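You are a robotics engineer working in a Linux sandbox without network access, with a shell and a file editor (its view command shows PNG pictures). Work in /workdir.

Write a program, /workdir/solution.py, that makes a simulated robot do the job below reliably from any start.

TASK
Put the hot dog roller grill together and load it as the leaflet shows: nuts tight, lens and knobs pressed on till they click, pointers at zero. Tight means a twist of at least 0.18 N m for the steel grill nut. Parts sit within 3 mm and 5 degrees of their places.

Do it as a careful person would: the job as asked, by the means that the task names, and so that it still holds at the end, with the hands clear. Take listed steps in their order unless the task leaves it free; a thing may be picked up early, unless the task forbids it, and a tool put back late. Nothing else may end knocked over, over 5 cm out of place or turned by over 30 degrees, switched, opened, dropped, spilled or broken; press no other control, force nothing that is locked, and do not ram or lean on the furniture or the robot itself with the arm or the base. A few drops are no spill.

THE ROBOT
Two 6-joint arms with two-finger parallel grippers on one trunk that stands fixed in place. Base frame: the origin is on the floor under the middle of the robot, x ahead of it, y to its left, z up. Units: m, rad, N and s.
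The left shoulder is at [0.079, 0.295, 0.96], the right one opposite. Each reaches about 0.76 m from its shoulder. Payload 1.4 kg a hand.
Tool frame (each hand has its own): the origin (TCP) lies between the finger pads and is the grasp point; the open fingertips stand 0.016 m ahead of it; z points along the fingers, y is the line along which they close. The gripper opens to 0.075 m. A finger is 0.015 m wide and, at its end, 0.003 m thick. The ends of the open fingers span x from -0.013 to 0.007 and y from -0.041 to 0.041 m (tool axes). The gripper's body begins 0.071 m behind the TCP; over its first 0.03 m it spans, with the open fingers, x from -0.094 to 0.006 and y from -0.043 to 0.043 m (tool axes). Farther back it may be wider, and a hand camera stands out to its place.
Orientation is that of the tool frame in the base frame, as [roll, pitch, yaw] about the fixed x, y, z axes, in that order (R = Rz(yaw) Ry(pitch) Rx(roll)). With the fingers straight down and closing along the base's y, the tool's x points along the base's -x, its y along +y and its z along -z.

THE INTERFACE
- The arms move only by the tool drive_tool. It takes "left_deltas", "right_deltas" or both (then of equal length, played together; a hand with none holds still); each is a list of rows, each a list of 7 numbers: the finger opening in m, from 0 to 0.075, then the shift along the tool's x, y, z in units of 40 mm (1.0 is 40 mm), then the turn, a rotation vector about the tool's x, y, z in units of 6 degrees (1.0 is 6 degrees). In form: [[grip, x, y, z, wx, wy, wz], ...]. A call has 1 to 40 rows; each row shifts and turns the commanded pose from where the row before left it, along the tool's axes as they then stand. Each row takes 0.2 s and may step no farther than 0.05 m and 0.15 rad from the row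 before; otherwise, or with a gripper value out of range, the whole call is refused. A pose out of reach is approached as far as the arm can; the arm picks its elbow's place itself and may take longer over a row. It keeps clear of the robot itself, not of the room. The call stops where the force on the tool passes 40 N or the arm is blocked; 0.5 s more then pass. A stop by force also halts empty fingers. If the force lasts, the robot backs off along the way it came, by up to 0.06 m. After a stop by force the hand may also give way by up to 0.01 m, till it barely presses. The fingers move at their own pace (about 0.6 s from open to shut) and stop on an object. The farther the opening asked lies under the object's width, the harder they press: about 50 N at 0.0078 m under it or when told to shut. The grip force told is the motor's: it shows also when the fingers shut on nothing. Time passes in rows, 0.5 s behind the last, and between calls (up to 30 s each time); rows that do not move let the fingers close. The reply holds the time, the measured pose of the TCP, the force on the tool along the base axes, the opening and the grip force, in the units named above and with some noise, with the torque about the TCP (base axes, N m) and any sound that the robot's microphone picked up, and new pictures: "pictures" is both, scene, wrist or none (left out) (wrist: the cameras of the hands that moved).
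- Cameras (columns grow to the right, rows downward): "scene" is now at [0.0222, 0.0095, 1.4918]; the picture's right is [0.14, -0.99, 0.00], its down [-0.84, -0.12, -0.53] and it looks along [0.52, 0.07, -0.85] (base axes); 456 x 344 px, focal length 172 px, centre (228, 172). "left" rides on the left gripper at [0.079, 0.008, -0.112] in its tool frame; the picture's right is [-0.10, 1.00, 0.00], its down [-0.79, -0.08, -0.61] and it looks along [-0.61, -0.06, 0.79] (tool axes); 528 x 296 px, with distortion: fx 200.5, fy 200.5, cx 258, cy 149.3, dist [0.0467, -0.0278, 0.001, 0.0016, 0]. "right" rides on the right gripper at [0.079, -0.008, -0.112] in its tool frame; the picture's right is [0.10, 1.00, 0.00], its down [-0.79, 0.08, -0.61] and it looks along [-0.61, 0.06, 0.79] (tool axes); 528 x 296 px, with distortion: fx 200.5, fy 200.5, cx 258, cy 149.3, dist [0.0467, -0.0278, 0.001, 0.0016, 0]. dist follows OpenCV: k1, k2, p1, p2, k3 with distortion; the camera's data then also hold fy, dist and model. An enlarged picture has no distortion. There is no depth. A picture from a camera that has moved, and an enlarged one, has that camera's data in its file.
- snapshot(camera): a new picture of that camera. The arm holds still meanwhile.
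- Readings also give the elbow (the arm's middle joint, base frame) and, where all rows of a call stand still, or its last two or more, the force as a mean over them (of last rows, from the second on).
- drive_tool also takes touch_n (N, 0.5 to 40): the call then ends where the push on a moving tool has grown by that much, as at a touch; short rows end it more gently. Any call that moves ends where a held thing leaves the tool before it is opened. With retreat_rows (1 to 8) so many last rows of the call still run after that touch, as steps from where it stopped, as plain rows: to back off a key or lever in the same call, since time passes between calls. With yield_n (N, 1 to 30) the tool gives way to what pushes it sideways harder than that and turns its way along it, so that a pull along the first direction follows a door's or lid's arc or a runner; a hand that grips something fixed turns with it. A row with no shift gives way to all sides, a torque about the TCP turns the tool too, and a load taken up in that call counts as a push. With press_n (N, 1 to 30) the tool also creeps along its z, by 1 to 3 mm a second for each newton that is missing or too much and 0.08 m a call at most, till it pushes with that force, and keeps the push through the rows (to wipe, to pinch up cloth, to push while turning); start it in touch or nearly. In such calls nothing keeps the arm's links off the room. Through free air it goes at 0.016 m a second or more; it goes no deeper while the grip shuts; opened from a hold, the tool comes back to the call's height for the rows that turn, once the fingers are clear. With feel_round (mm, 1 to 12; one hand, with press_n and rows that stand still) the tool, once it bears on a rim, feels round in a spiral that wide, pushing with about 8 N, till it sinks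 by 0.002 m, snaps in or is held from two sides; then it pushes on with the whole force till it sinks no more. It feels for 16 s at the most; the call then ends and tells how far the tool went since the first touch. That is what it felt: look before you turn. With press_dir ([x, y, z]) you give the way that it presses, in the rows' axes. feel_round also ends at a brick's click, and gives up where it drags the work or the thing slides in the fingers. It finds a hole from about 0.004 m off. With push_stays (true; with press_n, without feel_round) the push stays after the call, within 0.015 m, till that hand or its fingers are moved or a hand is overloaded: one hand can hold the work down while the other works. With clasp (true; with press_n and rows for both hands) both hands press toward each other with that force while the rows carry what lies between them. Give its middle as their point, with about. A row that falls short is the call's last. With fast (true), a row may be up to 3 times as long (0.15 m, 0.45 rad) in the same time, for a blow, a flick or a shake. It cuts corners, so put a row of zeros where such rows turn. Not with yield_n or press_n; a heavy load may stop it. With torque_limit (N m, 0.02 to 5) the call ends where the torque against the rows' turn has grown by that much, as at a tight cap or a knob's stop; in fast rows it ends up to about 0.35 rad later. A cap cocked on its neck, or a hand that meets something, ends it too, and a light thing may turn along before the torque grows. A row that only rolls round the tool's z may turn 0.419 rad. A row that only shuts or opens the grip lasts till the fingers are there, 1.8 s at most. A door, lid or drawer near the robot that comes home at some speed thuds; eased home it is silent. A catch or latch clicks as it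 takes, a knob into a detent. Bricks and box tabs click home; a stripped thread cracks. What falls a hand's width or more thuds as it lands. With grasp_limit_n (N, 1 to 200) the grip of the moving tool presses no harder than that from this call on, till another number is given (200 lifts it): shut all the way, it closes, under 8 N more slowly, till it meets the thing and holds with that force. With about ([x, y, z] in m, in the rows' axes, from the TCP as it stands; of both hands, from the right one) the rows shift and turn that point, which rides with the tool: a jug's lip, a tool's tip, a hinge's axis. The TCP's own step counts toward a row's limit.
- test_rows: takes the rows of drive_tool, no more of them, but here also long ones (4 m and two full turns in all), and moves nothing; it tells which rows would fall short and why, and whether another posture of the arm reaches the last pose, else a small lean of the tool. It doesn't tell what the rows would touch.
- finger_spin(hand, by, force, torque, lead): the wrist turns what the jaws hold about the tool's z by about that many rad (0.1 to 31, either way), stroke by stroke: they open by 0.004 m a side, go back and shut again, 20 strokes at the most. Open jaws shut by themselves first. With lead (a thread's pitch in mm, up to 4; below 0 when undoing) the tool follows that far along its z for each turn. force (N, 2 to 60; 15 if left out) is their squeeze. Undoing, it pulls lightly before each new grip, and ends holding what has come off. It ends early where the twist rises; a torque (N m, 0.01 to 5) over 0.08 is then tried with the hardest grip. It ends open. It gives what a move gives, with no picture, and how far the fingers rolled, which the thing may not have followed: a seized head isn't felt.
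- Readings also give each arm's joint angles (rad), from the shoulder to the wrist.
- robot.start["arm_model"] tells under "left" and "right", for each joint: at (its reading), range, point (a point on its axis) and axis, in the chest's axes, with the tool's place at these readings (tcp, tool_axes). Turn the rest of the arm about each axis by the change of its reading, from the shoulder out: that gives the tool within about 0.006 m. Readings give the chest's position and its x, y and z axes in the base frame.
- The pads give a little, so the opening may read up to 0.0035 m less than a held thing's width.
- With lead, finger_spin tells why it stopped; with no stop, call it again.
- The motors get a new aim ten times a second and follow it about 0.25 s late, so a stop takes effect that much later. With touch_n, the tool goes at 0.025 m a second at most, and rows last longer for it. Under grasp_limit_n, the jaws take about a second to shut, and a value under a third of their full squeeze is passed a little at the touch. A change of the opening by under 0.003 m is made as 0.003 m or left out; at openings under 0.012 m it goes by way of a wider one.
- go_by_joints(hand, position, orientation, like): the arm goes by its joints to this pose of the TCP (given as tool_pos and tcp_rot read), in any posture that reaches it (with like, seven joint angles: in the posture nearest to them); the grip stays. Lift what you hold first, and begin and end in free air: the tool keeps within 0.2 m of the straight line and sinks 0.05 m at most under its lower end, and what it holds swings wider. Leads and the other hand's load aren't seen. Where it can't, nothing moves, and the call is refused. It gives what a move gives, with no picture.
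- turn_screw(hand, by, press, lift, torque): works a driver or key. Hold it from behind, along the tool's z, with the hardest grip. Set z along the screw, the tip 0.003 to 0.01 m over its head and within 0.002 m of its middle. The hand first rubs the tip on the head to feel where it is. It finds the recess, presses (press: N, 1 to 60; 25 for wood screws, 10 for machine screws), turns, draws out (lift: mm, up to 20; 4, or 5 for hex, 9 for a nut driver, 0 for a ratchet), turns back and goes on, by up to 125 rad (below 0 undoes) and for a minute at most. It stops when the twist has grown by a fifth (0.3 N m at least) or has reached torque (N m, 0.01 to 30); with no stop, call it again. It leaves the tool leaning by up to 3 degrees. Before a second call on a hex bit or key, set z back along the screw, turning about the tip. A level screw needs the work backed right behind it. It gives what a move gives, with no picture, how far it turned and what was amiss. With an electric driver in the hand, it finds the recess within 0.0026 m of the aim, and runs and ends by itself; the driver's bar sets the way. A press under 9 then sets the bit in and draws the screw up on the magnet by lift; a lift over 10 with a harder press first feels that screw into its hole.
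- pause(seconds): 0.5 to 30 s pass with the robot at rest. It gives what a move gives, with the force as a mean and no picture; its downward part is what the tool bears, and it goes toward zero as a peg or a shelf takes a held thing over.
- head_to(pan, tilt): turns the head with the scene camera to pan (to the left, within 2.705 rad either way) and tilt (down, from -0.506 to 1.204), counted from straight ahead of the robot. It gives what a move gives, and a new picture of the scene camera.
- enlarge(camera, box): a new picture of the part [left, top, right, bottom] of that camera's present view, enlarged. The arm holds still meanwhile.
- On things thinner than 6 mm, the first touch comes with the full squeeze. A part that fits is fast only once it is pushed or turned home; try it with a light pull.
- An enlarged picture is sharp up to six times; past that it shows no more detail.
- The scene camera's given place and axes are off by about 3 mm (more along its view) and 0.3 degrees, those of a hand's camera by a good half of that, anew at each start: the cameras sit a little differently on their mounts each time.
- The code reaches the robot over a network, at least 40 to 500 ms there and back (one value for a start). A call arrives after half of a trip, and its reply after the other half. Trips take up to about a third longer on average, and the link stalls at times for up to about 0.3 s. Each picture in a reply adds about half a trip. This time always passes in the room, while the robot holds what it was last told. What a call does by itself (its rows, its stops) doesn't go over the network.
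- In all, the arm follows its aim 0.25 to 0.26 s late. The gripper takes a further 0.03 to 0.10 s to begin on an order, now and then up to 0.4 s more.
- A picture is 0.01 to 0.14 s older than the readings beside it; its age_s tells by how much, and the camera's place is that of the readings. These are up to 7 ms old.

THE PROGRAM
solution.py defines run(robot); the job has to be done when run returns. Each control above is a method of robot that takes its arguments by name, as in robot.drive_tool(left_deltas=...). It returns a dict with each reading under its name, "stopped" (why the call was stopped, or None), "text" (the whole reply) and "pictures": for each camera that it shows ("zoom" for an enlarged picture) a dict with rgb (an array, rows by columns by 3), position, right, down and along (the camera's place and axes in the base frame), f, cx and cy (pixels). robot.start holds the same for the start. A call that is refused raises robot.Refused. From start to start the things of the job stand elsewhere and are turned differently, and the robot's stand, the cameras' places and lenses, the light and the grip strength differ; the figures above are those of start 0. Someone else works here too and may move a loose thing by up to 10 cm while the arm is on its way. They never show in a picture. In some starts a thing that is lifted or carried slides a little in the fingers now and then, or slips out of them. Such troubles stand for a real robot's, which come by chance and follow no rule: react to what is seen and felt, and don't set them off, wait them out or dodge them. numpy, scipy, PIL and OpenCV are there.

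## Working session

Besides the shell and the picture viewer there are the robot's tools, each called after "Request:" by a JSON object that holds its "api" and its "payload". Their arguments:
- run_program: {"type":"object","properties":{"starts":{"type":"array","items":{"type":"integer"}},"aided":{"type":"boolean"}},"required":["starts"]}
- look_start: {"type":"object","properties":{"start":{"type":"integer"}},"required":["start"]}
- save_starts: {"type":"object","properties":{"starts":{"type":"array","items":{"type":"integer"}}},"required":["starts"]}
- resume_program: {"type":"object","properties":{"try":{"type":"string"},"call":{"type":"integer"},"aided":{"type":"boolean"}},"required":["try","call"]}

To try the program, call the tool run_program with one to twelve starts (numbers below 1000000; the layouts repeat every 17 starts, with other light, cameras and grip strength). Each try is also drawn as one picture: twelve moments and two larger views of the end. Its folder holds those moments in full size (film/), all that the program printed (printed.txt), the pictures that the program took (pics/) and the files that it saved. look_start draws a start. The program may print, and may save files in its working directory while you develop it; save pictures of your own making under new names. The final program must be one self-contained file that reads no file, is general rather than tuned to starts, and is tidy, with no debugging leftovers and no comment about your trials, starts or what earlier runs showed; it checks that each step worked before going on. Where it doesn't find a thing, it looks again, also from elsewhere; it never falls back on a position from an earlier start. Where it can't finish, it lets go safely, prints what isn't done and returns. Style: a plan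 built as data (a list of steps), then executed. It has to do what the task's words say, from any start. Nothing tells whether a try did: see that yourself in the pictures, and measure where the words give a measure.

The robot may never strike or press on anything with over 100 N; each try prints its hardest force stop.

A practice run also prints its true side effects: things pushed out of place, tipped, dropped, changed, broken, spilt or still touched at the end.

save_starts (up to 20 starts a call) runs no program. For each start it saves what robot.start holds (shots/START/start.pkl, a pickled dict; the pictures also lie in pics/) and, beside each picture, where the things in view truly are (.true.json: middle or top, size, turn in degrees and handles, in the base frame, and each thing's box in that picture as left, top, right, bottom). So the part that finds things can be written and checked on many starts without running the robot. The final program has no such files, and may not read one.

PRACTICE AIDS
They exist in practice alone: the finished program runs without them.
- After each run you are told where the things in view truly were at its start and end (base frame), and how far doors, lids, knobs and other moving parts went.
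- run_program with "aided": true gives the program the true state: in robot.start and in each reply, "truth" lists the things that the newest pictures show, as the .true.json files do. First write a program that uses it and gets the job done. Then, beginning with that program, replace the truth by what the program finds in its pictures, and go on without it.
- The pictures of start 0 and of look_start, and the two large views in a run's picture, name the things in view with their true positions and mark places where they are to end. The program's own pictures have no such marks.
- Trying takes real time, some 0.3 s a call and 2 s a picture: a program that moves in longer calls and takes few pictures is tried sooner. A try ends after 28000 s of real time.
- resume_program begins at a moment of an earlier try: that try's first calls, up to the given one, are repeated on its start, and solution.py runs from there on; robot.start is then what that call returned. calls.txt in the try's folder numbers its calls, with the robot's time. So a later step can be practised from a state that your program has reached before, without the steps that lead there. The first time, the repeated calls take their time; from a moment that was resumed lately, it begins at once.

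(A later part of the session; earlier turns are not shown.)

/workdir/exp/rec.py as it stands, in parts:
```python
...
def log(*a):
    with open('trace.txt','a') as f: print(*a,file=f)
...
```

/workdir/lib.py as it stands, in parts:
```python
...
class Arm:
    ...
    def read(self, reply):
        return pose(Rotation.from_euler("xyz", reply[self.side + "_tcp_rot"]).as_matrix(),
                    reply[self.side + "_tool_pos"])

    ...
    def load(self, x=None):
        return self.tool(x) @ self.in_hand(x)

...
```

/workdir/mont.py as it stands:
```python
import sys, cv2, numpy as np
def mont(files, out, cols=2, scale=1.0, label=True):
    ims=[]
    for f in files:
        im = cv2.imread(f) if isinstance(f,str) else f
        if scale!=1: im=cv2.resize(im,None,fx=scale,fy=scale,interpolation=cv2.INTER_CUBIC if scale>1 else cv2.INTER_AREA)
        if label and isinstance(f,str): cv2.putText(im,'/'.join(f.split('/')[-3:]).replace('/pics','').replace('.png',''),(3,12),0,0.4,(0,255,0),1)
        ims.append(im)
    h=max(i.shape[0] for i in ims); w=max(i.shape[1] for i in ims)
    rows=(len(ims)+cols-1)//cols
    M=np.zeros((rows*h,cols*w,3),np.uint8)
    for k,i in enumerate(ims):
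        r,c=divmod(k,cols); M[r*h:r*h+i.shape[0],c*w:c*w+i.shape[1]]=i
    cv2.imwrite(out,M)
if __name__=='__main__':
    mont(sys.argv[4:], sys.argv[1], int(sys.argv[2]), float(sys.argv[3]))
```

```bash
cd /workdir && python3 - <<'EOF'
import pickle,glob,collections
for d in sorted(glob.glob('runs/01[56]_start*')):
    with open(d+'/log.pkl','rb') as f:
        while True:
            try: n,name,k,r=pickle.load(f)
            except EOFError: break
            for l in r['text'].split('\n'):
                if not l.startswith(('t:','left_','right_','chest','head pan')) and name=='drive_tool': print(d,n,l[:200])
            extra=[a for a in r if not a.startswith(('left_','right_','chest','head')) and a not in('t','text','stopped','pictures','arm_model')]
            if extra: print(d,n,extra)
EOF
sed -n '/grasp lens/,/== lens h/p' runs/016_start7/trace.txt | cut -c1-190 | tail -32; ls runs/016_start7/z_*
```

```text
runs/015_start3 1 left joints allow a turn about the tool's z of: [2.269, -2.269]
runs/015_start3 1 ["left joints allow a turn about the tool's z of"]
runs/015_start3 2 right joints allow a turn about the tool's z of: [2.269, -2.269]
runs/015_start3 2 ["right joints allow a turn about the tool's z of"]
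runs/015_start3 3 ['taken']
runs/015_start3 4 ['5.21 times; it has an f, cx and cy of its own']
runs/015_start3 5 ['6.00 times; it has an f, cx and cy of its own']
runs/015_start3 6 ['5.29 times; it has an f, cx and cy of its own']
runs/015_start3 7 ['6.00 times; it has an f, cx and cy of its own']
runs/015_start3 8 ['5.37 times; it has an f, cx and cy of its own']
runs/015_start3 9 ['6.00 times; it has an f, cx and cy of its own']
runs/015_start3 10 ['5.06 times; it has an f, cx and cy of its own']
runs/015_start3 11 ['5.93 times; it has an f, cx and cy of its own']
runs/015_start3 12 ['4.70 times; it has an f, cx and cy of its own']
runs/015_start3 13 ['6.00 times; it has an f, cx and cy of its own']
runs/015_start3 14 right joints allow a turn about the tool's z of: [2.094, -2.094]
runs/015_start3 14 ["right joints allow a turn about the tool's z of"]
runs/015_start3 15 ['2.01 times; it has an f, cx and cy of its own']
runs/015_start3 16 ['1.22 times; it has an f, cx and cy of its own']
runs/015_start3 17 ['2.11 times; it has an f, cx and cy of its own']
runs/015_start3 18 right joints allow a turn about the tool's z of: [1.047, -3.142]
runs/015_start3 18 ["right joints allow a turn about the tool's z of"]
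runs/015_start3 19 ['1.72 times; it has an f, cx and cy of its own']
runs/015_start3 20 right joints allow a turn about the tool's z of: [3.142, -1.047]
runs/015_start3 20 ["right joints allow a turn about the tool's z of"]
runs/015_start3 21 ['1.85 times; it has an f, cx and cy of its own']
runs/015_start3 22 right joints allow a turn about the tool's z of: [0.524, -3.665]
runs/015_start3 22 ["right joints allow a turn about the tool's z of"]
runs/015_start3 23 ['2.02 times; it has an f, cx and cy of its own']
runs/015_start3 24 right joints allow a turn about the tool's z of: [0.524, -0.873]
runs/015_start3 24 ["right joints allow a turn about the tool's z of"]
runs/015_start3 25 right joints allow a turn about the tool's z of: [0.524, -0.873]
runs/015_start3 25 ["right joints allow a turn about the tool's z of"]
runs/015_start3 26 right joints allow a turn about the tool's z of: [0.524, -3.665]
runs/015_start3 26 ["right joints allow a turn about the tool's z of"]
runs/015_start3 27 right joints allow a turn about the tool's z of: [0.524, -3.665]
runs/015_start3 27 ["right joints allow a turn about the tool's z of"]
runs/015_start3 28 right joints allow a turn about the tool's z of: [0.524, -3.665]
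runs/015_start3 28 ["right joints allow a turn about the tool's z of"]
runs/015_start3 29 right joints allow a turn about the tool's z of: [0.524, -3.665]
runs/015_start3 29 ["right joints allow a turn about the tool's z of"]
runs/015_start3 30 right joints allow a turn about the tool's z of: [2.269, -2.269]
runs/015_start3 30 ["right joints allow a turn about the tool's z of"]
runs/015_start3 31 ['5.93 times; it has an f, cx and cy of its own']
runs/015_start3 32 right joints allow a turn about the tool's z of: [1.92, -2.094]
runs/015_start3 32 ["right joints allow a turn about the tool's z of"]
runs/015_start3 33 ['2.35 times; it has an f, cx and cy of its own']
runs/015_start3 34 right joints allow a turn about the tool's z of: [1.92, -2.094]
runs/015_start3 34 ["right joints allow a turn about the tool's z of"]
runs/015_start3 35 right joints allow a turn about the tool's z of: [1.92, -2.094]
runs/015_start3 35 ["right joints allow a turn about the tool's z of"]
runs/015_start3 36 right joints allow a turn about the tool's z of: [1.92, -2.094]
runs/015_start3 36 ["right joints allow a turn about the tool's z of"]
runs/015_start3 37 right joints allow a turn about the tool's z of: [1.92, -2.094]
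runs/015_start3 37 ["right joints allow a turn about the tool's z of"]
runs/015_start3 38 ['1.84 times; it has an f, cx and cy of its own']
runs/015_start3 39 right joints allow a turn about the tool's z of: [3.316, -0.873]
runs/015_start3 39 ["right joints allow a turn about the tool's z of"]
runs/015_start3 40 ['1.55 times; it has an f, cx and cy of its own']
runs/015_start3 41 right joints allow a turn about the tool's z of: [3.316, -0.873]
runs/015_start3 41 ["right joints allow a turn about the tool's z of"]
runs/015_start3 42 right joints allow a turn about the tool's z of: [3.316, -0.873]
runs/015_start3 42 ["right joints allow a turn about the tool's z of"]
runs/015_start3 43 ['1.55 times; it has an f, cx and cy of its own']
runs/015_start3 44 right joints allow a turn about the tool's z of: [3.316, -0.873]
runs/015_start3 44 ["right joints allow a turn about the tool's z of"]
runs/015_start3 45 right joints allow a turn about the tool's z of: [3.316, -0.873]
runs/015_start3 45 ["right joints allow a turn about the tool's z of"]
runs/015_start3 46 right joints allow a turn about the tool's z of: [3.316, -0.873]
runs/015_start3 46 ["right joints allow a turn about the tool's z of"]
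runs/015_start3 47 right joints allow a turn about the tool's z of: [3.316, -0.873]
runs/015_start3 47 ["right joints allow a turn about the tool's z of"]
runs/015_start3 48 right joints allow a turn about the tool's z of: [3.316, -0.873]
runs/015_start3 48 ["right joints allow a turn about the tool's z of"]
runs/015_start3 49 right joints allow a turn about the tool's z of: [3.316, -0.873]
runs/015_start3 49 ["right joints allow a turn about the tool's z of"]
runs/015_start3 50 right joints allow a turn about the tool's z of: [3.316, -0.873]
runs/015_start3 50 ["right joints allow a turn about the tool's z of"]
runs/015_start3 51 right joints allow a turn about the tool's z of: [3.316, -0.873]
runs/015_start3 51 ["right joints allow a turn about the tool's z of"]
runs/015_start3 52 right joints allow a turn about the tool's z of: [3.316, -0.873]
runs/015_start3 52 ["right joints allow a turn about the tool's z of"]
runs/015_start3 53 right joints allow a turn about the tool's z of: [3.316, -0.873]
runs/015_start3 53 ["right joints allow a turn about the tool's z of"]
runs/015_start3 54 right joints allow a turn about the tool's z of: [3.316, -0.873]
runs/015_start3 54 ["right joints allow a turn about the tool's z of"]
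runs/015_start3 55 right joints allow a turn about the tool's z of: [3.316, -0.873]
runs/015_start3 55 ["right joints allow a turn about the tool's z of"]
runs/015_start3 56 right joints allow a turn about the tool's z of: [3.316, -0.873]
runs/015_start3 56 ["right joints allow a turn about the tool's z of"]
runs/015_start3 57 right joints allow a turn about the tool's z of: [3.316, -0.698]
runs/015_start3 57 ["right joints allow a turn about the tool's z of"]
runs/015_start3 58 right joints allow a turn about the tool's z of: [2.269, -2.269]
runs/015_start3 58 ["right joints allow a turn about the tool's z of"]
runs/015_start3 59 left joints allow a turn about the tool's z of: [2.094, -2.094]
runs/015_start3 59 ["left joints allow a turn about the tool's z of"]
runs/015_start3 60 ['2.01 times; it has an f, cx and cy of its own']
runs/015_start3 61 ['1.12 times; it has an f, cx and cy of its own']
runs/015_start3 62 ['1.96 times; it has an f, cx and cy of its own']
runs/015_start3 63 left joints allow a turn about the tool's z of: [1.047, -2.967]
runs/015_start3 63 ["left joints allow a turn about the tool's z of"]
runs/015_start3 64 ['1.85 times; it has an f, cx and cy of its own']
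runs/015_start3 65 left joints allow a turn about the tool's z of: [3.142, -1.047]
runs/015_start3 65 ["left joints allow a turn about the tool's z of"]
runs/015_start3 66 ['1.72 times; it has an f, cx and cy of its own']
runs/015_start3 67 left joints allow a turn about the tool's z of: [2.618, -1.571]
runs/015_start3 67 ["left joints allow a turn about the tool's z of"]
runs/015_start3 68 ['1.88 times; it has an f, cx and cy of its own']
runs/015_start3 69 left joints allow a turn about the tool's z of: [2.443, -1.571]
runs/015_start3 69 ["left joints allow a turn about the tool's z of"]
runs/015_start3 70 left joints allow a turn about the tool's z of: [2.443, -1.745]
runs/015_start3 70 ["left joints allow a turn about the tool's z of"]
runs/015_start3 71 left joints allow a turn about the tool's z of: [2.443, -1.745]
runs/015_start3 71 ["left joints allow a turn about the tool's z of"]
runs/015_start3 72 left joints allow a turn about the tool's z of: [2.443, -1.745]
runs/015_start3 72 ["left joints allow a turn about the tool's z of"]
runs/015_start3 73 ['1.62 times; it has an f, cx and cy of its own']
runs/015_start3 74 left joints allow a turn about the tool's z of: [0.873, -3.142]
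runs/015_start3 74 ["left joints allow a turn about the tool's z of"]
runs/015_start3 75 ['1.52 times; it has an f, cx and cy of its own']
runs/015_start3 76 left joints allow a turn about the tool's z of: [0.873, -3.142]
runs/015_start3 76 ["left joints allow a turn about the tool's z of"]
runs/015_start3 77 left joints allow a turn about the tool's z of: [0.873, -3.142]
runs/015_start3 77 ["left joints allow a turn about the tool's z of"]
runs/015_start3 78 left joints allow a turn about the tool's z of: [0.873, -3.142]
runs/015_start3 78 ["left joints allow a turn about the tool's z of"]
runs/015_start3 79 ['1.53 times; it has an f, cx and cy of its own']
runs/015_start3 80 left joints allow a turn about the tool's z of: [0.873, -3.142]
runs/015_start3 80 ["left joints allow a turn about the tool's z of"]
runs/015_start3 81 left joints allow a turn about the tool's z of: [0.873, -3.142]
runs/015_start3 81 ["left joints allow a turn about the tool's z of"]
runs/015_start3 82 left joints allow a turn about the tool's z of: [0.873, -3.142]
runs/015_start3 82 ["left joints allow a turn about the tool's z of"]
runs/015_start3 83 left joints allow a turn about the tool's z of: [0.873, -3.142]
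runs/015_start3 83 ["left joints allow a turn about the tool's z of"]
runs/015_start3 84 left joints allow a turn about the tool's z of: [0.873, -3.142]
runs/015_start3 84 ["left joints allow a turn about the tool's z of"]
runs/015_start3 85 left joints allow a turn about the tool's z of: [0.873, -3.142]
runs/015_start3 85 ["left joints allow a turn about the tool's z of"]
runs/015_start3 86 left joints allow a turn about the tool's z of: [0.873, -3.142]
runs/015_start3 86 ["left joints allow a turn about the tool's z of"]
runs/015_start3 87 left joints allow a turn about the tool's z of: [0.873, -3.142]
runs/015_start3 87 ["left joints allow a turn about the tool's z of"]
runs/015_start3 88 left joints allow a turn about the tool's z of: [0.873, -3.142]
runs/015_start3 88 ["left joints allow a turn about the tool's z of"]
runs/015_start3 89 left joints allow a turn about the tool's z of: [0.873, -3.142]
runs/015_start3 89 ["left joints allow a turn about the tool's z of"]
runs/015_start3 90 left joints allow a turn about the tool's z of: [0.873, -3.142]
runs/015_start3 90 ["left joints allow a turn about the tool's z of"]
runs/015_start3 91 left joints allow a turn about the tool's z of: [0.873, -3.142]
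runs/015_start3 91 ["left joints allow a turn about the tool's z of"]
runs/015_start3 92 left joints allow a turn about the tool's z of: [0.873, -3.142]
runs/015_start3 92 ["left joints allow a turn about the tool's z of"]
runs/015_start3 93 left joints allow a turn about the tool's z of: [2.094, -2.094]
runs/015_start3 93 ["left joints allow a turn about the tool's z of"]
runs/015_start3 94 ['1.68 times; it has an f, cx and cy of its own']
runs/015_start3 95 left joints allow a turn about the tool's z of: [2.094, -2.094]
runs/015_start3 95 ["left joints allow a turn about the tool's z of"]
runs/015_start3 96 left joints allow a turn about the tool's z of: [2.094, -2.094]
runs/015_start3 96 ["left joints allow a turn about the tool's z of"]
runs/015_start3 97 left joints allow a turn about the tool's z of: [2.094, -2.094]
runs/015_start3 97 ["left joints allow a turn about the tool's z of"]
runs/015_start3 98 left joints allow a turn about the tool's z of: [2.094, -2.094]
runs/015_start3 98 ["left joints allow a turn about the tool's z of"]
runs/015_start3 99 left joints allow a turn about the tool's z of: [2.094, -2.094]
runs/015_start3 99 stopped in row 5 (left hand): the held thing left the tool; the commanded pose is now the measured one
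runs/015_start3 99 ["left joints allow a turn about the tool's z of", 'stopped in row 5 (left hand)']
runs/015_start7 1 left joints allow a turn about the tool's z of: [2.269, -2.269]
runs/015_start7 1 ["left joints allow a turn about the tool's z of"]
runs/015_start7 2 right joints allow a turn about the tool's z of: [2.269, -2.269]
runs/015_start7 2 ["right joints allow a turn about the tool's z of"]
runs/015_start7 3 ['taken']
runs/015_start7 4 ['3.90 times; it has an f, cx and cy of its own']
runs/015_start7 5 ['5.92 times; it has an f, cx and cy of its own']
runs/015_start7 6 ['3.77 times; it has an f, cx and cy of its own']
runs/015_start7 7 ['4.75 times; it has an f, cx and cy of its own']
runs/015_start7 8 ['4.18 times; it has an f, cx and cy of its own']
runs/015_start7 9 ['5.37 times; it has an f, cx and cy of its own']
runs/015_start7 10 ['4.10 times; it has an f, cx and cy of its own']
runs/015_start7 11 ['5.30 times; it has an f, cx and cy of its own']
runs/015_start7 12 ['3.62 times; it has an f, cx and cy of its own']
runs/015_start7 13 ['4.59 times; it has an f, cx and cy of its own']
runs/015_start7 14 right joints allow a turn about the tool's z of: [2.094, -2.094]
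runs/015_start7 14 ["right joints allow a turn about the tool's z of"]
runs/015_start7 15 ['2.01 times; it has an f, cx and cy of its own']
runs/015_start7 16 ['1.16 times; it has an f, cx and cy of its own']
runs/015_start7 17 ['2.09 times; it has an f, cx and cy of its own']
runs/015_start7 18 right joints allow a turn about the tool's z of: [1.047, -3.142]
runs/015_start7 18 ["right joints allow a turn about the tool's z of"]
runs/015_start7 19 ['1.70 times; it has an f, cx and cy of its own']
runs/015_start7 20 right joints allow a turn about the tool's z of: [3.142, -1.047]
runs/015_start7 20 ["right joints allow a turn about the tool's z of"]
runs/015_start7 21 ['1.87 times; it has an f, cx and cy of its own']
runs/015_start7 22 right joints allow a turn about the tool's z of: [2.269, -1.92]
runs/015_start7 22 ["right joints allow a turn about the tool's z of"]
runs/015_start7 23 ['1.69 times; it has an f, cx and cy of its own']
runs/015_start7 24 right joints allow a turn about the tool's z of: [2.269, -1.92]
runs/015_start7 24 ["right joints allow a turn about the tool's z of"]
runs/015_start7 25 right joints allow a turn about the tool's z of: [2.269, -1.92]
runs/015_start7 25 ["right joints allow a turn about the tool's z of"]
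runs/015_start7 26 right joints allow a turn about the tool's z of: [2.269, -1.92]
< truncated lines 202-1629 >
...a turn about the tool's z of: [1.222, -0.349]
runs/016_start7 87 ["left joints allow a turn about the tool's z of"]
runs/016_start7 88 ['4.02 times; it has an f, cx and cy of its own']
runs/016_start7 89 left joints allow a turn about the tool's z of: [2.269, -2.269]
runs/016_start7 89 ["left joints allow a turn about the tool's z of"]
runs/016_start7 90 right joints allow a turn about the tool's z of: [2.094, -2.094]
runs/016_start7 90 ["right joints allow a turn about the tool's z of"]
runs/016_start7 91 ['2.01 times; it has an f, cx and cy of its own']
runs/016_start7 92 ['1.18 times; it has an f, cx and cy of its own']
runs/016_start7 93 ['2.08 times; it has an f, cx and cy of its own']
runs/016_start7 94 right joints allow a turn about the tool's z of: [1.047, -3.142]
runs/016_start7 94 ["right joints allow a turn about the tool's z of"]
runs/016_start7 95 ['1.70 times; it has an f, cx and cy of its own']
runs/016_start7 96 right joints allow a turn about the tool's z of: [3.142, -1.047]
runs/016_start7 96 ["right joints allow a turn about the tool's z of"]
runs/016_start7 97 ['1.87 times; it has an f, cx and cy of its own']
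runs/016_start7 98 right joints allow a turn about the tool's z of: [3.316, -0.873]
runs/016_start7 98 ["right joints allow a turn about the tool's z of"]
runs/016_start7 99 ['4.02 times; it has an f, cx and cy of its own']
runs/016_start7 100 right joints allow a turn about the tool's z of: [3.316, -0.873]
runs/016_start7 100 ["right joints allow a turn about the tool's z of"]
runs/016_start7 101 right joints allow a turn about the tool's z of: [3.316, -0.873]
runs/016_start7 101 ["right joints allow a turn about the tool's z of"]
runs/016_start7 102 right joints allow a turn about the tool's z of: [3.316, -0.873]
runs/016_start7 102 ["right joints allow a turn about the tool's z of"]
runs/016_start7 103 right joints allow a turn about the tool's z of: [3.316, -0.873]
runs/016_start7 103 ["right joints allow a turn about the tool's z of"]
runs/016_start7 104 right joints allow a turn about the tool's z of: [3.316, -0.873]
runs/016_start7 104 ["right joints allow a turn about the tool's z of"]
runs/016_start7 105 right joints allow a turn about the tool's z of: [3.316, -0.873]
runs/016_start7 105 ["right joints allow a turn about the tool's z of"]
runs/016_start7 106 right joints allow a turn about the tool's z of: [3.316, -0.873]
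runs/016_start7 106 ["right joints allow a turn about the tool's z of"]
runs/016_start7 107 ['4.01 times; it has an f, cx and cy of its own']
runs/016_start7 108 right joints allow a turn about the tool's z of: [0.175, -0.698]
runs/016_start7 108 ["right joints allow a turn about the tool's z of"]
runs/016_start7 109 ['2.33 times; it has an f, cx and cy of its own']
runs/016_start7 110 right joints allow a turn about the tool's z of: [0.175, -0.698]
runs/016_start7 110 ["right joints allow a turn about the tool's z of"]
runs/016_start7 111 right joints allow a turn about the tool's z of: [0.175, -0.873]
runs/016_start7 111 ["right joints allow a turn about the tool's z of"]
runs/016_start7 112 right joints allow a turn about the tool's z of: [0.175, -0.873]
runs/016_start7 112 ["right joints allow a turn about the tool's z of"]
runs/016_start7 113 ['2.52 times; it has an f, cx and cy of its own']
runs/016_start7 114 right joints allow a turn about the tool's z of: [0.175, -0.873]
runs/016_start7 114 ["right joints allow a turn about the tool's z of"]
runs/016_start7 115 right joints allow a turn about the tool's z of: [0.175, -0.873]
runs/016_start7 115 ["right joints allow a turn about the tool's z of"]
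runs/016_start7 116 right joints allow a turn about the tool's z of: [0.175, -0.873]
runs/016_start7 116 ["right joints allow a turn about the tool's z of"]
runs/016_start7 117 right joints allow a turn about the tool's z of: [0.175, -0.873]
runs/016_start7 117 ["right joints allow a turn about the tool's z of"]
runs/016_start7 118 right joints allow a turn about the tool's z of: [0.175, -0.873]
runs/016_start7 118 ["right joints allow a turn about the tool's z of"]
runs/016_start7 119 right joints allow a turn about the tool's z of: [0.175, -1.047]
runs/016_start7 119 ["right joints allow a turn about the tool's z of"]
runs/016_start7 120 right joints allow a turn about the tool's z of: [0.175, -1.047]
runs/016_start7 120 ["right joints allow a turn about the tool's z of"]
runs/016_start7 121 right joints allow a turn about the tool's z of: [0.175, -1.047]
runs/016_start7 121 ["right joints allow a turn about the tool's z of"]
runs/016_start7 122 right joints allow a turn about the tool's z of: [0.175, -1.047]
runs/016_start7 122 ["right joints allow a turn about the tool's z of"]
runs/016_start7 123 right joints allow a turn about the tool's z of: [0.175, -1.222]
runs/016_start7 123 ["right joints allow a turn about the tool's z of"]
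runs/016_start7 124 right joints allow a turn about the tool's z of: [0.175, -1.222]
runs/016_start7 124 heard: snap
runs/016_start7 124 ["right joints allow a turn about the tool's z of", 'heard']
runs/016_start7 125 right joints allow a turn about the tool's z of: [0.175, -1.222]
runs/016_start7 125 ["right joints allow a turn about the tool's z of"]
runs/016_start7 126 right joints allow a turn about the tool's z of: [0.175, -1.396]
runs/016_start7 126 ["right joints allow a turn about the tool's z of"]
runs/016_start7 127 right joints allow a turn about the tool's z of: [0.175, -1.396]
runs/016_start7 127 ["right joints allow a turn about the tool's z of"]
runs/016_start7 128 ['4.01 times; it has an f, cx and cy of its own']
runs/016_start7 129 right joints allow a turn about the tool's z of: [0.175, -0.873]
runs/016_start7 129 ["right joints allow a turn about the tool's z of"]
runs/016_start7 130 right joints allow a turn about the tool's z of: [0.175, -0.873]
runs/016_start7 130 ["right joints allow a turn about the tool's z of"]
runs/016_start7 131 right joints allow a turn about the tool's z of: [0.175, -0.698]
runs/016_start7 131 ["right joints allow a turn about the tool's z of"]
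runs/016_start7 132 ['4.02 times; it has an f, cx and cy of its own']
runs/016_start7 133 right joints allow a turn about the tool's z of: [2.443, -1.745]
runs/016_start7 133 ["right joints allow a turn about the tool's z of"]
runs/016_start7 134 ['2.24 times; it has an f, cx and cy of its own']
runs/016_start7 135 right joints allow a turn about the tool's z of: [2.443, -1.745]
runs/016_start7 135 ["right joints allow a turn about the tool's z of"]
runs/016_start7 136 right joints allow a turn about the tool's z of: [2.443, -1.745]
runs/016_start7 136 ["right joints allow a turn about the tool's z of"]
runs/016_start7 137 right joints allow a turn about the tool's z of: [2.443, -1.745]
runs/016_start7 137 ["right joints allow a turn about the tool's z of"]
runs/016_start7 138 right joints allow a turn about the tool's z of: [2.443, -1.745]
runs/016_start7 138 ["right joints allow a turn about the tool's z of"]
runs/016_start7 139 right joints allow a turn about the tool's z of: [2.443, -1.745]
runs/016_start7 139 ["right joints allow a turn about the tool's z of"]
runs/016_start7 140 ['1.80 times; it has an f, cx and cy of its own']
runs/016_start7 141 right joints allow a turn about the tool's z of: [0.698, -1.047]
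runs/016_start7 141 ["right joints allow a turn about the tool's z of"]
runs/016_start7 142 ['1.65 times; it has an f, cx and cy of its own']
runs/016_start7 143 right joints allow a turn about the tool's z of: [3.142, -1.047]
runs/016_start7 143 ["right joints allow a turn about the tool's z of"]
runs/016_start7 144 right joints allow a turn about the tool's z of: [3.142, -1.047]
runs/016_start7 144 ["right joints allow a turn about the tool's z of"]
runs/016_start7 145 right joints allow a turn about the tool's z of: [3.142, -1.047]
runs/016_start7 145 ["right joints allow a turn about the tool's z of"]
runs/016_start7 146 right joints allow a turn about the tool's z of: [3.142, -1.047]
runs/016_start7 146 ["right joints allow a turn about the tool's z of"]
runs/016_start7 147 ['1.65 times; it has an f, cx and cy of its own']
runs/016_start7 148 right joints allow a turn about the tool's z of: [3.142, -1.047]
runs/016_start7 148 ["right joints allow a turn about the tool's z of"]
runs/016_start7 149 right joints allow a turn about the tool's z of: [3.142, -1.047]
runs/016_start7 149 ["right joints allow a turn about the tool's z of"]
runs/016_start7 150 right joints allow a turn about the tool's z of: [3.142, -1.047]
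runs/016_start7 150 ["right joints allow a turn about the tool's z of"]
runs/016_start7 151 right joints allow a turn about the tool's z of: [3.142, -1.047]
runs/016_start7 151 ["right joints allow a turn about the tool's z of"]
runs/016_start7 152 right joints allow a turn about the tool's z of: [3.142, -1.047]
runs/016_start7 152 ["right joints allow a turn about the tool's z of"]
runs/016_start7 153 right joints allow a turn about the tool's z of: [3.142, -1.047]
runs/016_start7 153 ["right joints allow a turn about the tool's z of"]
runs/016_start7 154 right joints allow a turn about the tool's z of: [3.142, -1.047]
runs/016_start7 154 ["right joints allow a turn about the tool's z of"]
runs/016_start7 155 right joints allow a turn about the tool's z of: [3.142, -1.047]
runs/016_start7 155 ["right joints allow a turn about the tool's z of"]
runs/016_start7 156 right joints allow a turn about the tool's z of: [3.142, -1.047]
runs/016_start7 156 ["right joints allow a turn about the tool's z of"]
runs/016_start7 157 right joints allow a turn about the tool's z of: [3.142, -1.047]
runs/016_start7 157 ["right joints allow a turn about the tool's z of"]
runs/016_start7 158 right joints allow a turn about the tool's z of: [3.142, -1.047]
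runs/016_start7 158 ["right joints allow a turn about the tool's z of"]
runs/016_start7 159 right joints allow a turn about the tool's z of: [3.142, -1.047]
runs/016_start7 159 ["right joints allow a turn about the tool's z of"]
runs/016_start7 160 right joints allow a turn about the tool's z of: [3.142, -1.047]
runs/016_start7 160 ["right joints allow a turn about the tool's z of"]
runs/016_start7 161 right joints allow a turn about the tool's z of: [2.269, -2.269]
runs/016_start7 161 ["right joints allow a turn about the tool's z of"]
runs/016_start7 162 left joints allow a turn about the tool's z of: [2.269, -2.269]
runs/016_start7 162 ["left joints allow a turn about the tool's z of"]
runs/016_start7 163 right joints allow a turn about the tool's z of: [2.269, -2.269]
runs/016_start7 163 ["right joints allow a turn about the tool's z of"]
runs/016_start7 164 ['5.06 times; it has an f, cx and cy of its own']
#22  swing l q [35 45 82 40 97 35] miss [-2.0 -1.3 -2.3 0.5 0.1 -0.5] t 39
#23 SEE l lens ok share 0.83 n 74 off [1.0 0.7 -0.8 0.0 0.0 0.0] sd [0.29 0.06 0.41 0.34 0.37 0.20] tool [0.1 -0.4 0.7 -0.0 -0.0 -0.0] 0.0s
#24   mv l way [-1 -1 -28] miss [-2.3 0.2 -3.8 0.3 0.1 -0.2] lead [0 0 0] F [-0.1 -0.4 1.2] M [0.01 0.01 0.02] w 35.1
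#25   mv l way [-2 0 -24] miss [0.3 0.3 -1.1 0.3 0.1 -0.2] lead [-2 0 -3] F [-0.5 0.2 -0.3] M [-0.04 0.04 0.00] w 35.1
#26  jaws l 0.0 -> 19.5 f 57 moved [0.2 1.3 -0.3 0.4 -0.1 0.1] F [1.3 0.0 2.6]
#27   mv l way [0 -0 35] miss [3.0 -2.0 8.0 -0.3 -0.5 0.1] lead [-2 0 -3] F [0.8 0.1 -0.4] M [0.00 -0.04 0.01] w 19.5
#28 SEE l lens ok share 0.80 n 39 off [-1.1 -0.3 1.9 0.1 -0.5 0.0] sd [0.47 0.22 0.35 1.40 2.29 1.51] tool [-0.1 0.0 0.1 -0.0 -0.0 0.0] 0.0s
#29  swing l q [34 55 56 54 92 14] miss [0.9 1.1 -1.4 0.1 0.1 -0.1] t 47
#30 SEE l lens ok share 0.69 n 22 off [-0.1 0.1 0.1 -0.1 -0.1 0.0] sd [0.43 0.29 0.33 1.55 2.17 1.51] tool [-0.0 0.0 0.0 0.0 0.0 0.0] 0.2s
#30 SEE l grill ok share 0.62 n 380 off [0.1 -1.7 1.7 -0.1 -0.2 -0.2] sd [0.17 0.21 0.22 0.08 0.12 0.08] tool [0.2 1.2 -1.4 0.1 0.2 0.2] 0.3s
#31   mv l way [1 1 -13] miss [-0.3 1.1 -4.7 0.3 0.3 -0.2] lead [0 0 0] F [0.1 0.0 0.3] M [0.01 0.02 -0.01] w 19.5
#32   mv l way [-0 1 -12] miss [0.8 -0.7 0.2 -0.2 -0.2 0.2] lead [-0 1 -4] F [-0.9 0.8 -1.0] M [0.02 -0.04 0.00] w 19.5
#33 SEE l lens ok share 0.72 n 29 off [-0.1 0.1 0.1 0.1 0.4 0.0] sd [0.41 0.28 0.29 1.53 2.09 1.51] tool [-0.0 0.0 0.0 0.0 0.0 -0.0] 0.0s
#33 SEE l grill ok share 0.61 n 262 off [0.4 -0.5 0.4 -0.1 -0.1 0.0] sd [0.15 0.19 0.18 0.08 0.10 0.08] tool [-0.3 0.4 -0.3 0.1 0.1 -0.0] 0.4s
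#34   mv l way [1 -1 -1] miss [-0.6 -0.5 3.3 -0.2 -0.1 0.1] lead [-0 1 -4] F [-2.0 0.8 -0.2] M [-0.01 -0.02 0.02] w 19.5
#35   mv l way [-1 -0 3] miss [-0.3 -0.6 3.1 -0.2 -0.1 0.2] lead [-1 1 -1] F [0.0 -0.2 -0.2] M [-0.03 -0.02 -0.01] w 19.5
#36   mv l way [-0 -1 3] miss [-0.2 -0.6 2.5 -0.2 -0.2 0.1] lead [-1 0 1] F [0.0 1.2 -0.6] M [-0.04 -0.01 -0.02] w 19.5
#37   mv l way [-0 -1 2] miss [0.1 -0.4 1.0 0.0 -0.0 -0.2] lead [-1 -0 2] F [0.6 -0.4 -0.6] M [-0.01 -0.01 -0.03] w 19.5
#38   mv l way [0 -0 -4] miss [-0.6 0.1 -1.8 0.2 0.3 -0.2] lead [-1 -0 2] F [2.2 -0.6 -0.5] M [0.04 -0.01 -0.01] w 19.5 push [0.0 0.0 0.0]
#39   mv l way [-1 0 -5] miss [-0.5 -0.1 -1.5 0.3 0.4 -0.3] lead [-1 -0 2] F [-1.7 1.7 -0.2] M [-0.02 -0.01 0.02] w 19.5 push [-0.0 -0.0 -1.0]
#40   mv l way [-1 -0 -5] miss [-0.3 -0.2 -0.9 0.3 0.4 -0.3] lead [-1 -0 2] F [0.2 -0.5 1.6] M [-0.01 -0.03 -0.01] w 19.5 push [-0.0 -0.0 -2.0]
#41   mv l way [-0 -0 -1] miss [-0.6 0.0 -1.3 0.3 0.4 -0.3] lead [-1 -0 2] F [0.1 -0.9 1.2] M [0.02 -0.01 0.01] w 19.5 push [-0.0 -0.0 -3.0]
#42   mv l way [-1 0 -1] miss [-0.0 -0.2 -0.9 0.3 0.3 -0.2] lead [-1 -0 2] F [0.1 0.4 4.3] M [0.03 0.01 -0.01] w 19.5 push [-0.0 -0.0 -5.0]
#43   mv l way [-0 -0 -1] miss [0.0 -0.6 -0.4 0.1 0.3 -0.3] lead [-1 -0 2] F [0.2 -1.4 6.7] M [0.01 -0.01 0.02] w 19.5 push [-0.0 -0.0 -7.0]
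#44   mv l way [0 -1 -0] miss [0.0 -0.7 0.1 0.1 0.3 -0.3] lead [-1 -0 2] F [0.1 0.1 8.5] M [0.01 -0.02 -0.03] w 19.5 push [-0.0 -0.0 -10.0]
#45   mv l way [0 -1 0] miss [0.5 -0.6 1.0 0.2 0.2 -0.3] lead [-1 -0 2] F [-1.4 0.7 11.8] M [0.04 -0.04 0.00] w 19.5 push [-0.0 -0.0 -13.0]
#46   mv l way [0 -1 1] miss [0.4 -1.3 1.4 -0.3 -0.1 -0.3] lead [-1 -0 2] F [-2.6 0.3 14.0] M [0.02 -0.01 -0.01] w 19.5 push [-0.0 -0.0 -16.0]
#47   mv l way [0 -1 1] miss [0.3 -1.0 2.5 -0.2 0.1 -0.3] lead [-1 -0 2] F [0.9 0.3 17.0] M [0.02 0.06 0.00] w 19.5 push [-0.0 -0.0 -19.0]
#48   mv l way [0 -1 2] miss [0.8 -1.3 3.5 -0.2 0.1 -0.3] lead [-1 -0 2] F [1.1 -0.6 20.3] M [0.04 0.03 -0.05] w 19.5 push [-0.0 -0.0 -22.0]
#49   mv l way [1 -1 3] miss [2.2 -2.3 4.9 -0.5 -0.3 -0.2] lead [-1 -0 2] F [0.6 -0.7 22.3] M [-0.05 0.00 -0.01] w 19.5 push [-0.0 -0.0 -25.0]
#50   mv l way [2 -2 5] miss [2.9 -3.0 6.0 -0.7 -0.5 -0.3] lead [-1 -0 2] F [-0.8 -0.5 25.6] M [-0.04 0.02 -0.02] w 19.5 push [-0.0 -0.0 -28.0]
#50 == lens h [8.8 5.3 1.2 1.3 0.9 0.4 -0.1 -1.0 -1.4 -2.5 -3.5 -4.9 -6.0]
runs/016_start7/z_0051_press.jpg
runs/016_start7/z_0084_press.jpg
runs/016_start7/z_0128_press.jpg
runs/016_start7/z_0164_end.jpg
```

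```bash
cd /workdir && python3 mont.py v/m.png 3 1 runs/016_start7/z_*.jpg runs/016_start11/z_*.jpg runs/016_start10/z_*end.jpg; ls runs/016_start10/z_* | wc -l
```

```text
18
```

View /workdir/v/m.png

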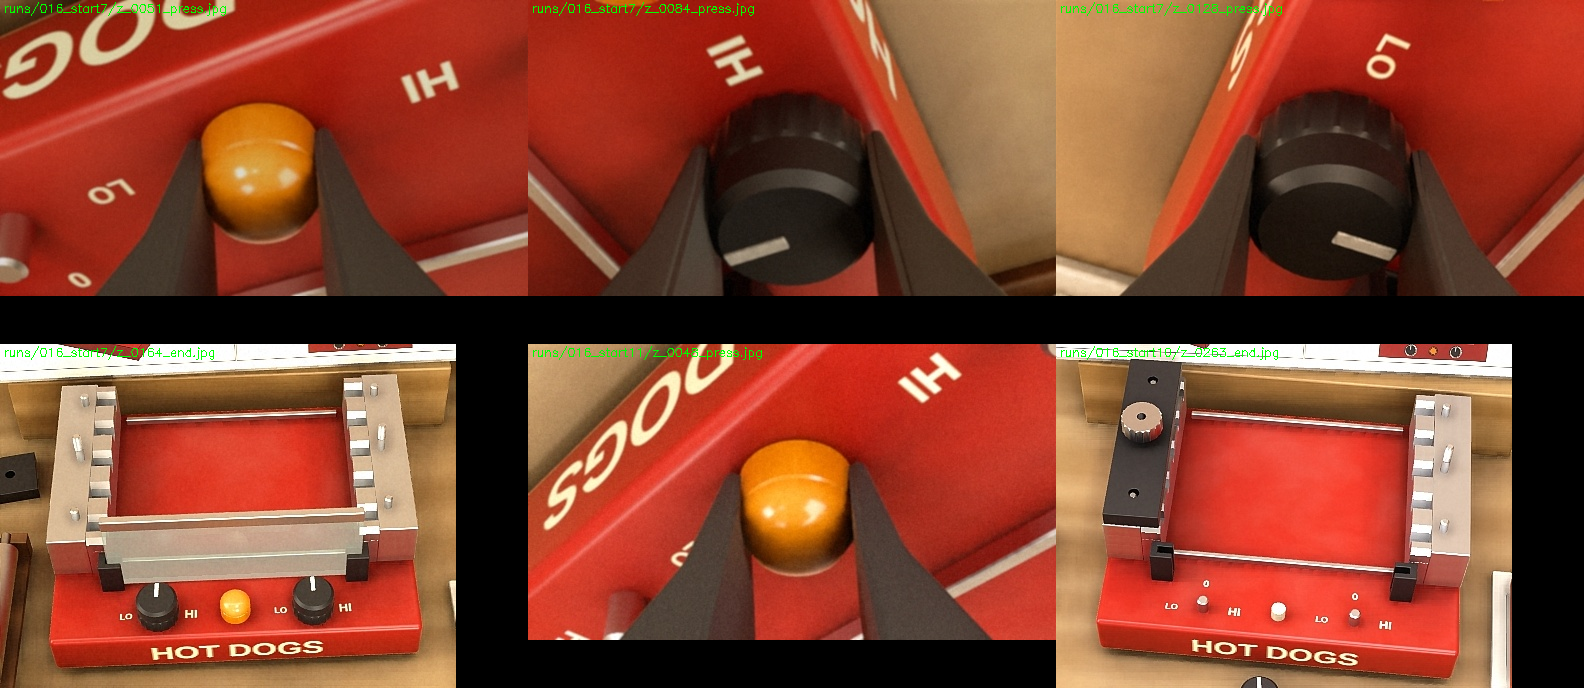

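```bash
cd /workdir && python3 - <<'EOF'
import pickle,glob,re
for d in sorted(glob.glob('runs/01[56]_start*')):
    tr=open(d+'/trace.txt').read().split('\n')
    with open(d+'/log.pkl','rb') as f:
        while True:
            try: n,name,k,r=pickle.load(f)
            except EOFError: break
            if 'heard' in r: print(d[5:],n,repr(r['heard']),[l[l.find('F ['):] for l in tr if l.startswith(f'#{n} ')][:1])
EOF
grep -n "grasp\|trouble\|STOP\|FAIL" runs/016_start10/trace.txt | head; sed -n '/grasp axle/,/trouble/p' runs/016_start10/trace.txt | head -12 | cut -c1-170; grep "turn " runs/016_start10/trace.txt | sed -n '1,9p;40,48p' | cut -c1-170; python3 mont.py v/m.png 6 0.5 runs/016_start10/z_*nut.jpg
```

```text
016_start11 43 'snap' ['p']
016_start7 53 'snap' ['p']
016_start7 79 'snap' ['p']
016_start7 124 'snap' ['p']
12:#21 grasp axle cover left cost 5.6 tilt 35 [130.2 437.1 -0.0] yaw 18.9
20:#29 SEE l cover FAIL share 0.13 n 179 off [-0.7 -0.4 -1.2 2.0 -3.7 0.7] sd [0.86 0.55 0.86 0.42 0.69 0.47] tool [0.0 0.0 0.0 0.0 0.0 0.0] 0.3s
21:#29 == trouble the axle cover isn't in the hand
25:#33 grasp axle cover left cost 6.2 tilt 35 [129.5 292.5 -0.0] yaw 146.8
56:#61 grasp nut left cost 2.5 tilt 35 [-162.4 -115.2 -0.0] yaw -0.2
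#21 grasp axle cover left cost 5.6 tilt 35 [130.2 437.1 -0.0] yaw 18.9
#22  swing l q [-13 66 47 35 92 6] miss [2.3 2.5 -1.5 0.5 -0.3 0.2] t 37
#23 SEE l cover ok share 0.88 n 189 off [6.0 0.6 0.1 0.3 0.0 0.1] sd [0.28 0.11 0.19 0.26 0.14 0.07] tool [-2.7 0.5 -0.1 -0.2 0.1 -0.0] 0.3s
#24   mv l way [8 4 -26] miss [0.4 0.1 -3.6 0.1 0.2 -0.0] lead [0 0 0] F [2.5 0.3 -1.2] M [-0.01 0.04 0.02] w 72.0
#25   mv l way [0 0 -24] miss [1.1 -0.1 -1.7 0.1 -0.3 -0.2] lead [0 0 -2] F [-0.7 -0.4 -0.3] M [0.02 0.03 0.04] w 72.0
#26   mv l way [1 -0 -2] miss [0.5 0.0 1.1 0.1 -0.3 -0.2] lead [1 0 -4] F [-1.4 0.5 -1.5] M [0.02 0.00 0.02] w 72.0
#27  jaws l 0.0 -> 0.0 f 36 moved [1.4 1.1 -0.2 0.5 -0.4 -0.1] F [1.3 -0.6 0.2]
#28   mv l way [0 -0 35] miss [-2.8 -0.9 3.3 -0.1 0.8 -0.1] lead [1 0 -4] F [-2.0 0.0 -0.2] M [0.00 -0.05 -0.01] w 0.0
#29 SEE l cover FAIL share 0.13 n 179 off [-0.7 -0.4 -1.2 2.0 -3.7 0.7] sd [0.86 0.55 0.86 0.42 0.69 0.47] tool [0.0 0.0 0.0 0.0 0.0 0.0] 0.3s
#29 == trouble the axle cover isn't in the hand
#33 grasp axle cover left cost 6.2 tilt 35 [129.5 292.5 -0.0] yaw 146.8
#34  swing l q [-7 69 40 44 70 -28] miss [1.4 -2.0 -3.9 0.1 -0.3 -0.7] t 57
#86 turn [-0.3 -2.2 5.2] lag [0.9] tilt [-0.1 0.2] F [-1.7 1.5 3.4] M [-0.26 -0.14 0.02] w 29.1
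#87 turn [-0.0 -1.5 5.1] lag [0.7] tilt [-0.1 0.5] F [1.3 -0.4 -1.0] M [-0.18 0.04 0.03] w 29.1
#88 turn [0.1 -2.2 6.4] lag [1.2] tilt [0.0 0.6] F [5.4 -1.4 0.7] M [-0.12 0.61 0.05] w 29.1
#97 turn [-1.1 -0.8 2.4] lag [0.9] tilt [0.1 -0.5] F [2.0 0.2 2.1] M [-0.15 0.07 0.03] w 28.8
#98 turn [-0.9 -0.6 2.0] lag [0.8] tilt [-0.2 -0.2] F [1.8 -1.2 0.5] M [-0.03 0.03 0.03] w 28.8
#99 turn [-0.3 -1.0 1.9] lag [0.6] tilt [-0.2 -0.1] F [0.7 -0.5 1.3] M [-0.04 0.23 0.06] w 28.8
#108 turn [-1.5 -2.4 0.1] lag [0.2] tilt [0.2 -0.6] F [-2.1 1.9 2.0] M [-0.06 -0.02 -0.01] w 29.1
#109 turn [-0.7 -1.2 -0.3] lag [0.7] tilt [0.1 -0.5] F [-1.6 0.3 1.2] M [-0.02 -0.08 0.04] w 29.1
#110 turn [-0.1 -1.6 1.2] lag [0.4] tilt [0.0 -0.6] F [0.9 0.9 3.7] M [-0.06 0.15 -0.02] w 29.1
#226 turn [1.6 -0.9 -0.5] lag [1.2] tilt [-0.5 0.3] F [0.3 -1.0 3.4] M [-0.03 0.03 0.02] w 29.4
#227 turn [1.0 -2.4 -0.7] lag [1.1] tilt [-0.3 0.6] F [0.7 -0.6 0.3] M [-0.14 0.11 0.03] w 29.4
#228 turn [0.7 -3.5 0.5] lag [0.8] tilt [-0.2 0.5] F [3.5 -1.2 0.7] M [-0.08 0.26 0.07] w 29.4
#237 turn [-0.4 -0.1 0.1] lag [0.9] tilt [-0.3 -0.0] F [2.8 -1.8 1.1] M [0.01 0.05 0.02] w 29.1
#238 turn [-0.7 -0.7 -0.5] lag [1.1] tilt [-0.1 0.1] F [1.3 0.1 0.0] M [-0.07 0.08 0.03] w 29.1
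#239 turn [-0.3 -1.3 -0.1] lag [1.0] tilt [-0.1 0.0] F [1.5 -0.7 0.8] M [0.01 0.21 -0.02] w 29.1
#248 turn [-1.1 -0.7 -3.9] lag [0.3] tilt [-0.0 -0.3] F [1.8 -0.2 1.6] M [-0.11 0.03 0.06] w 29.1
#249 turn [-1.1 -0.6 -4.9] lag [0.7] tilt [0.0 -0.2] F [-3.1 0.3 1.2] M [-0.09 -0.06 0.06] w 29.1
#250 turn [-0.6 -0.9 -4.5] lag [0.8] tilt [-0.1 -0.1] F [-3.0 -1.4 -0.1] M [-0.07 -0.07 0.07] w 29.1
```

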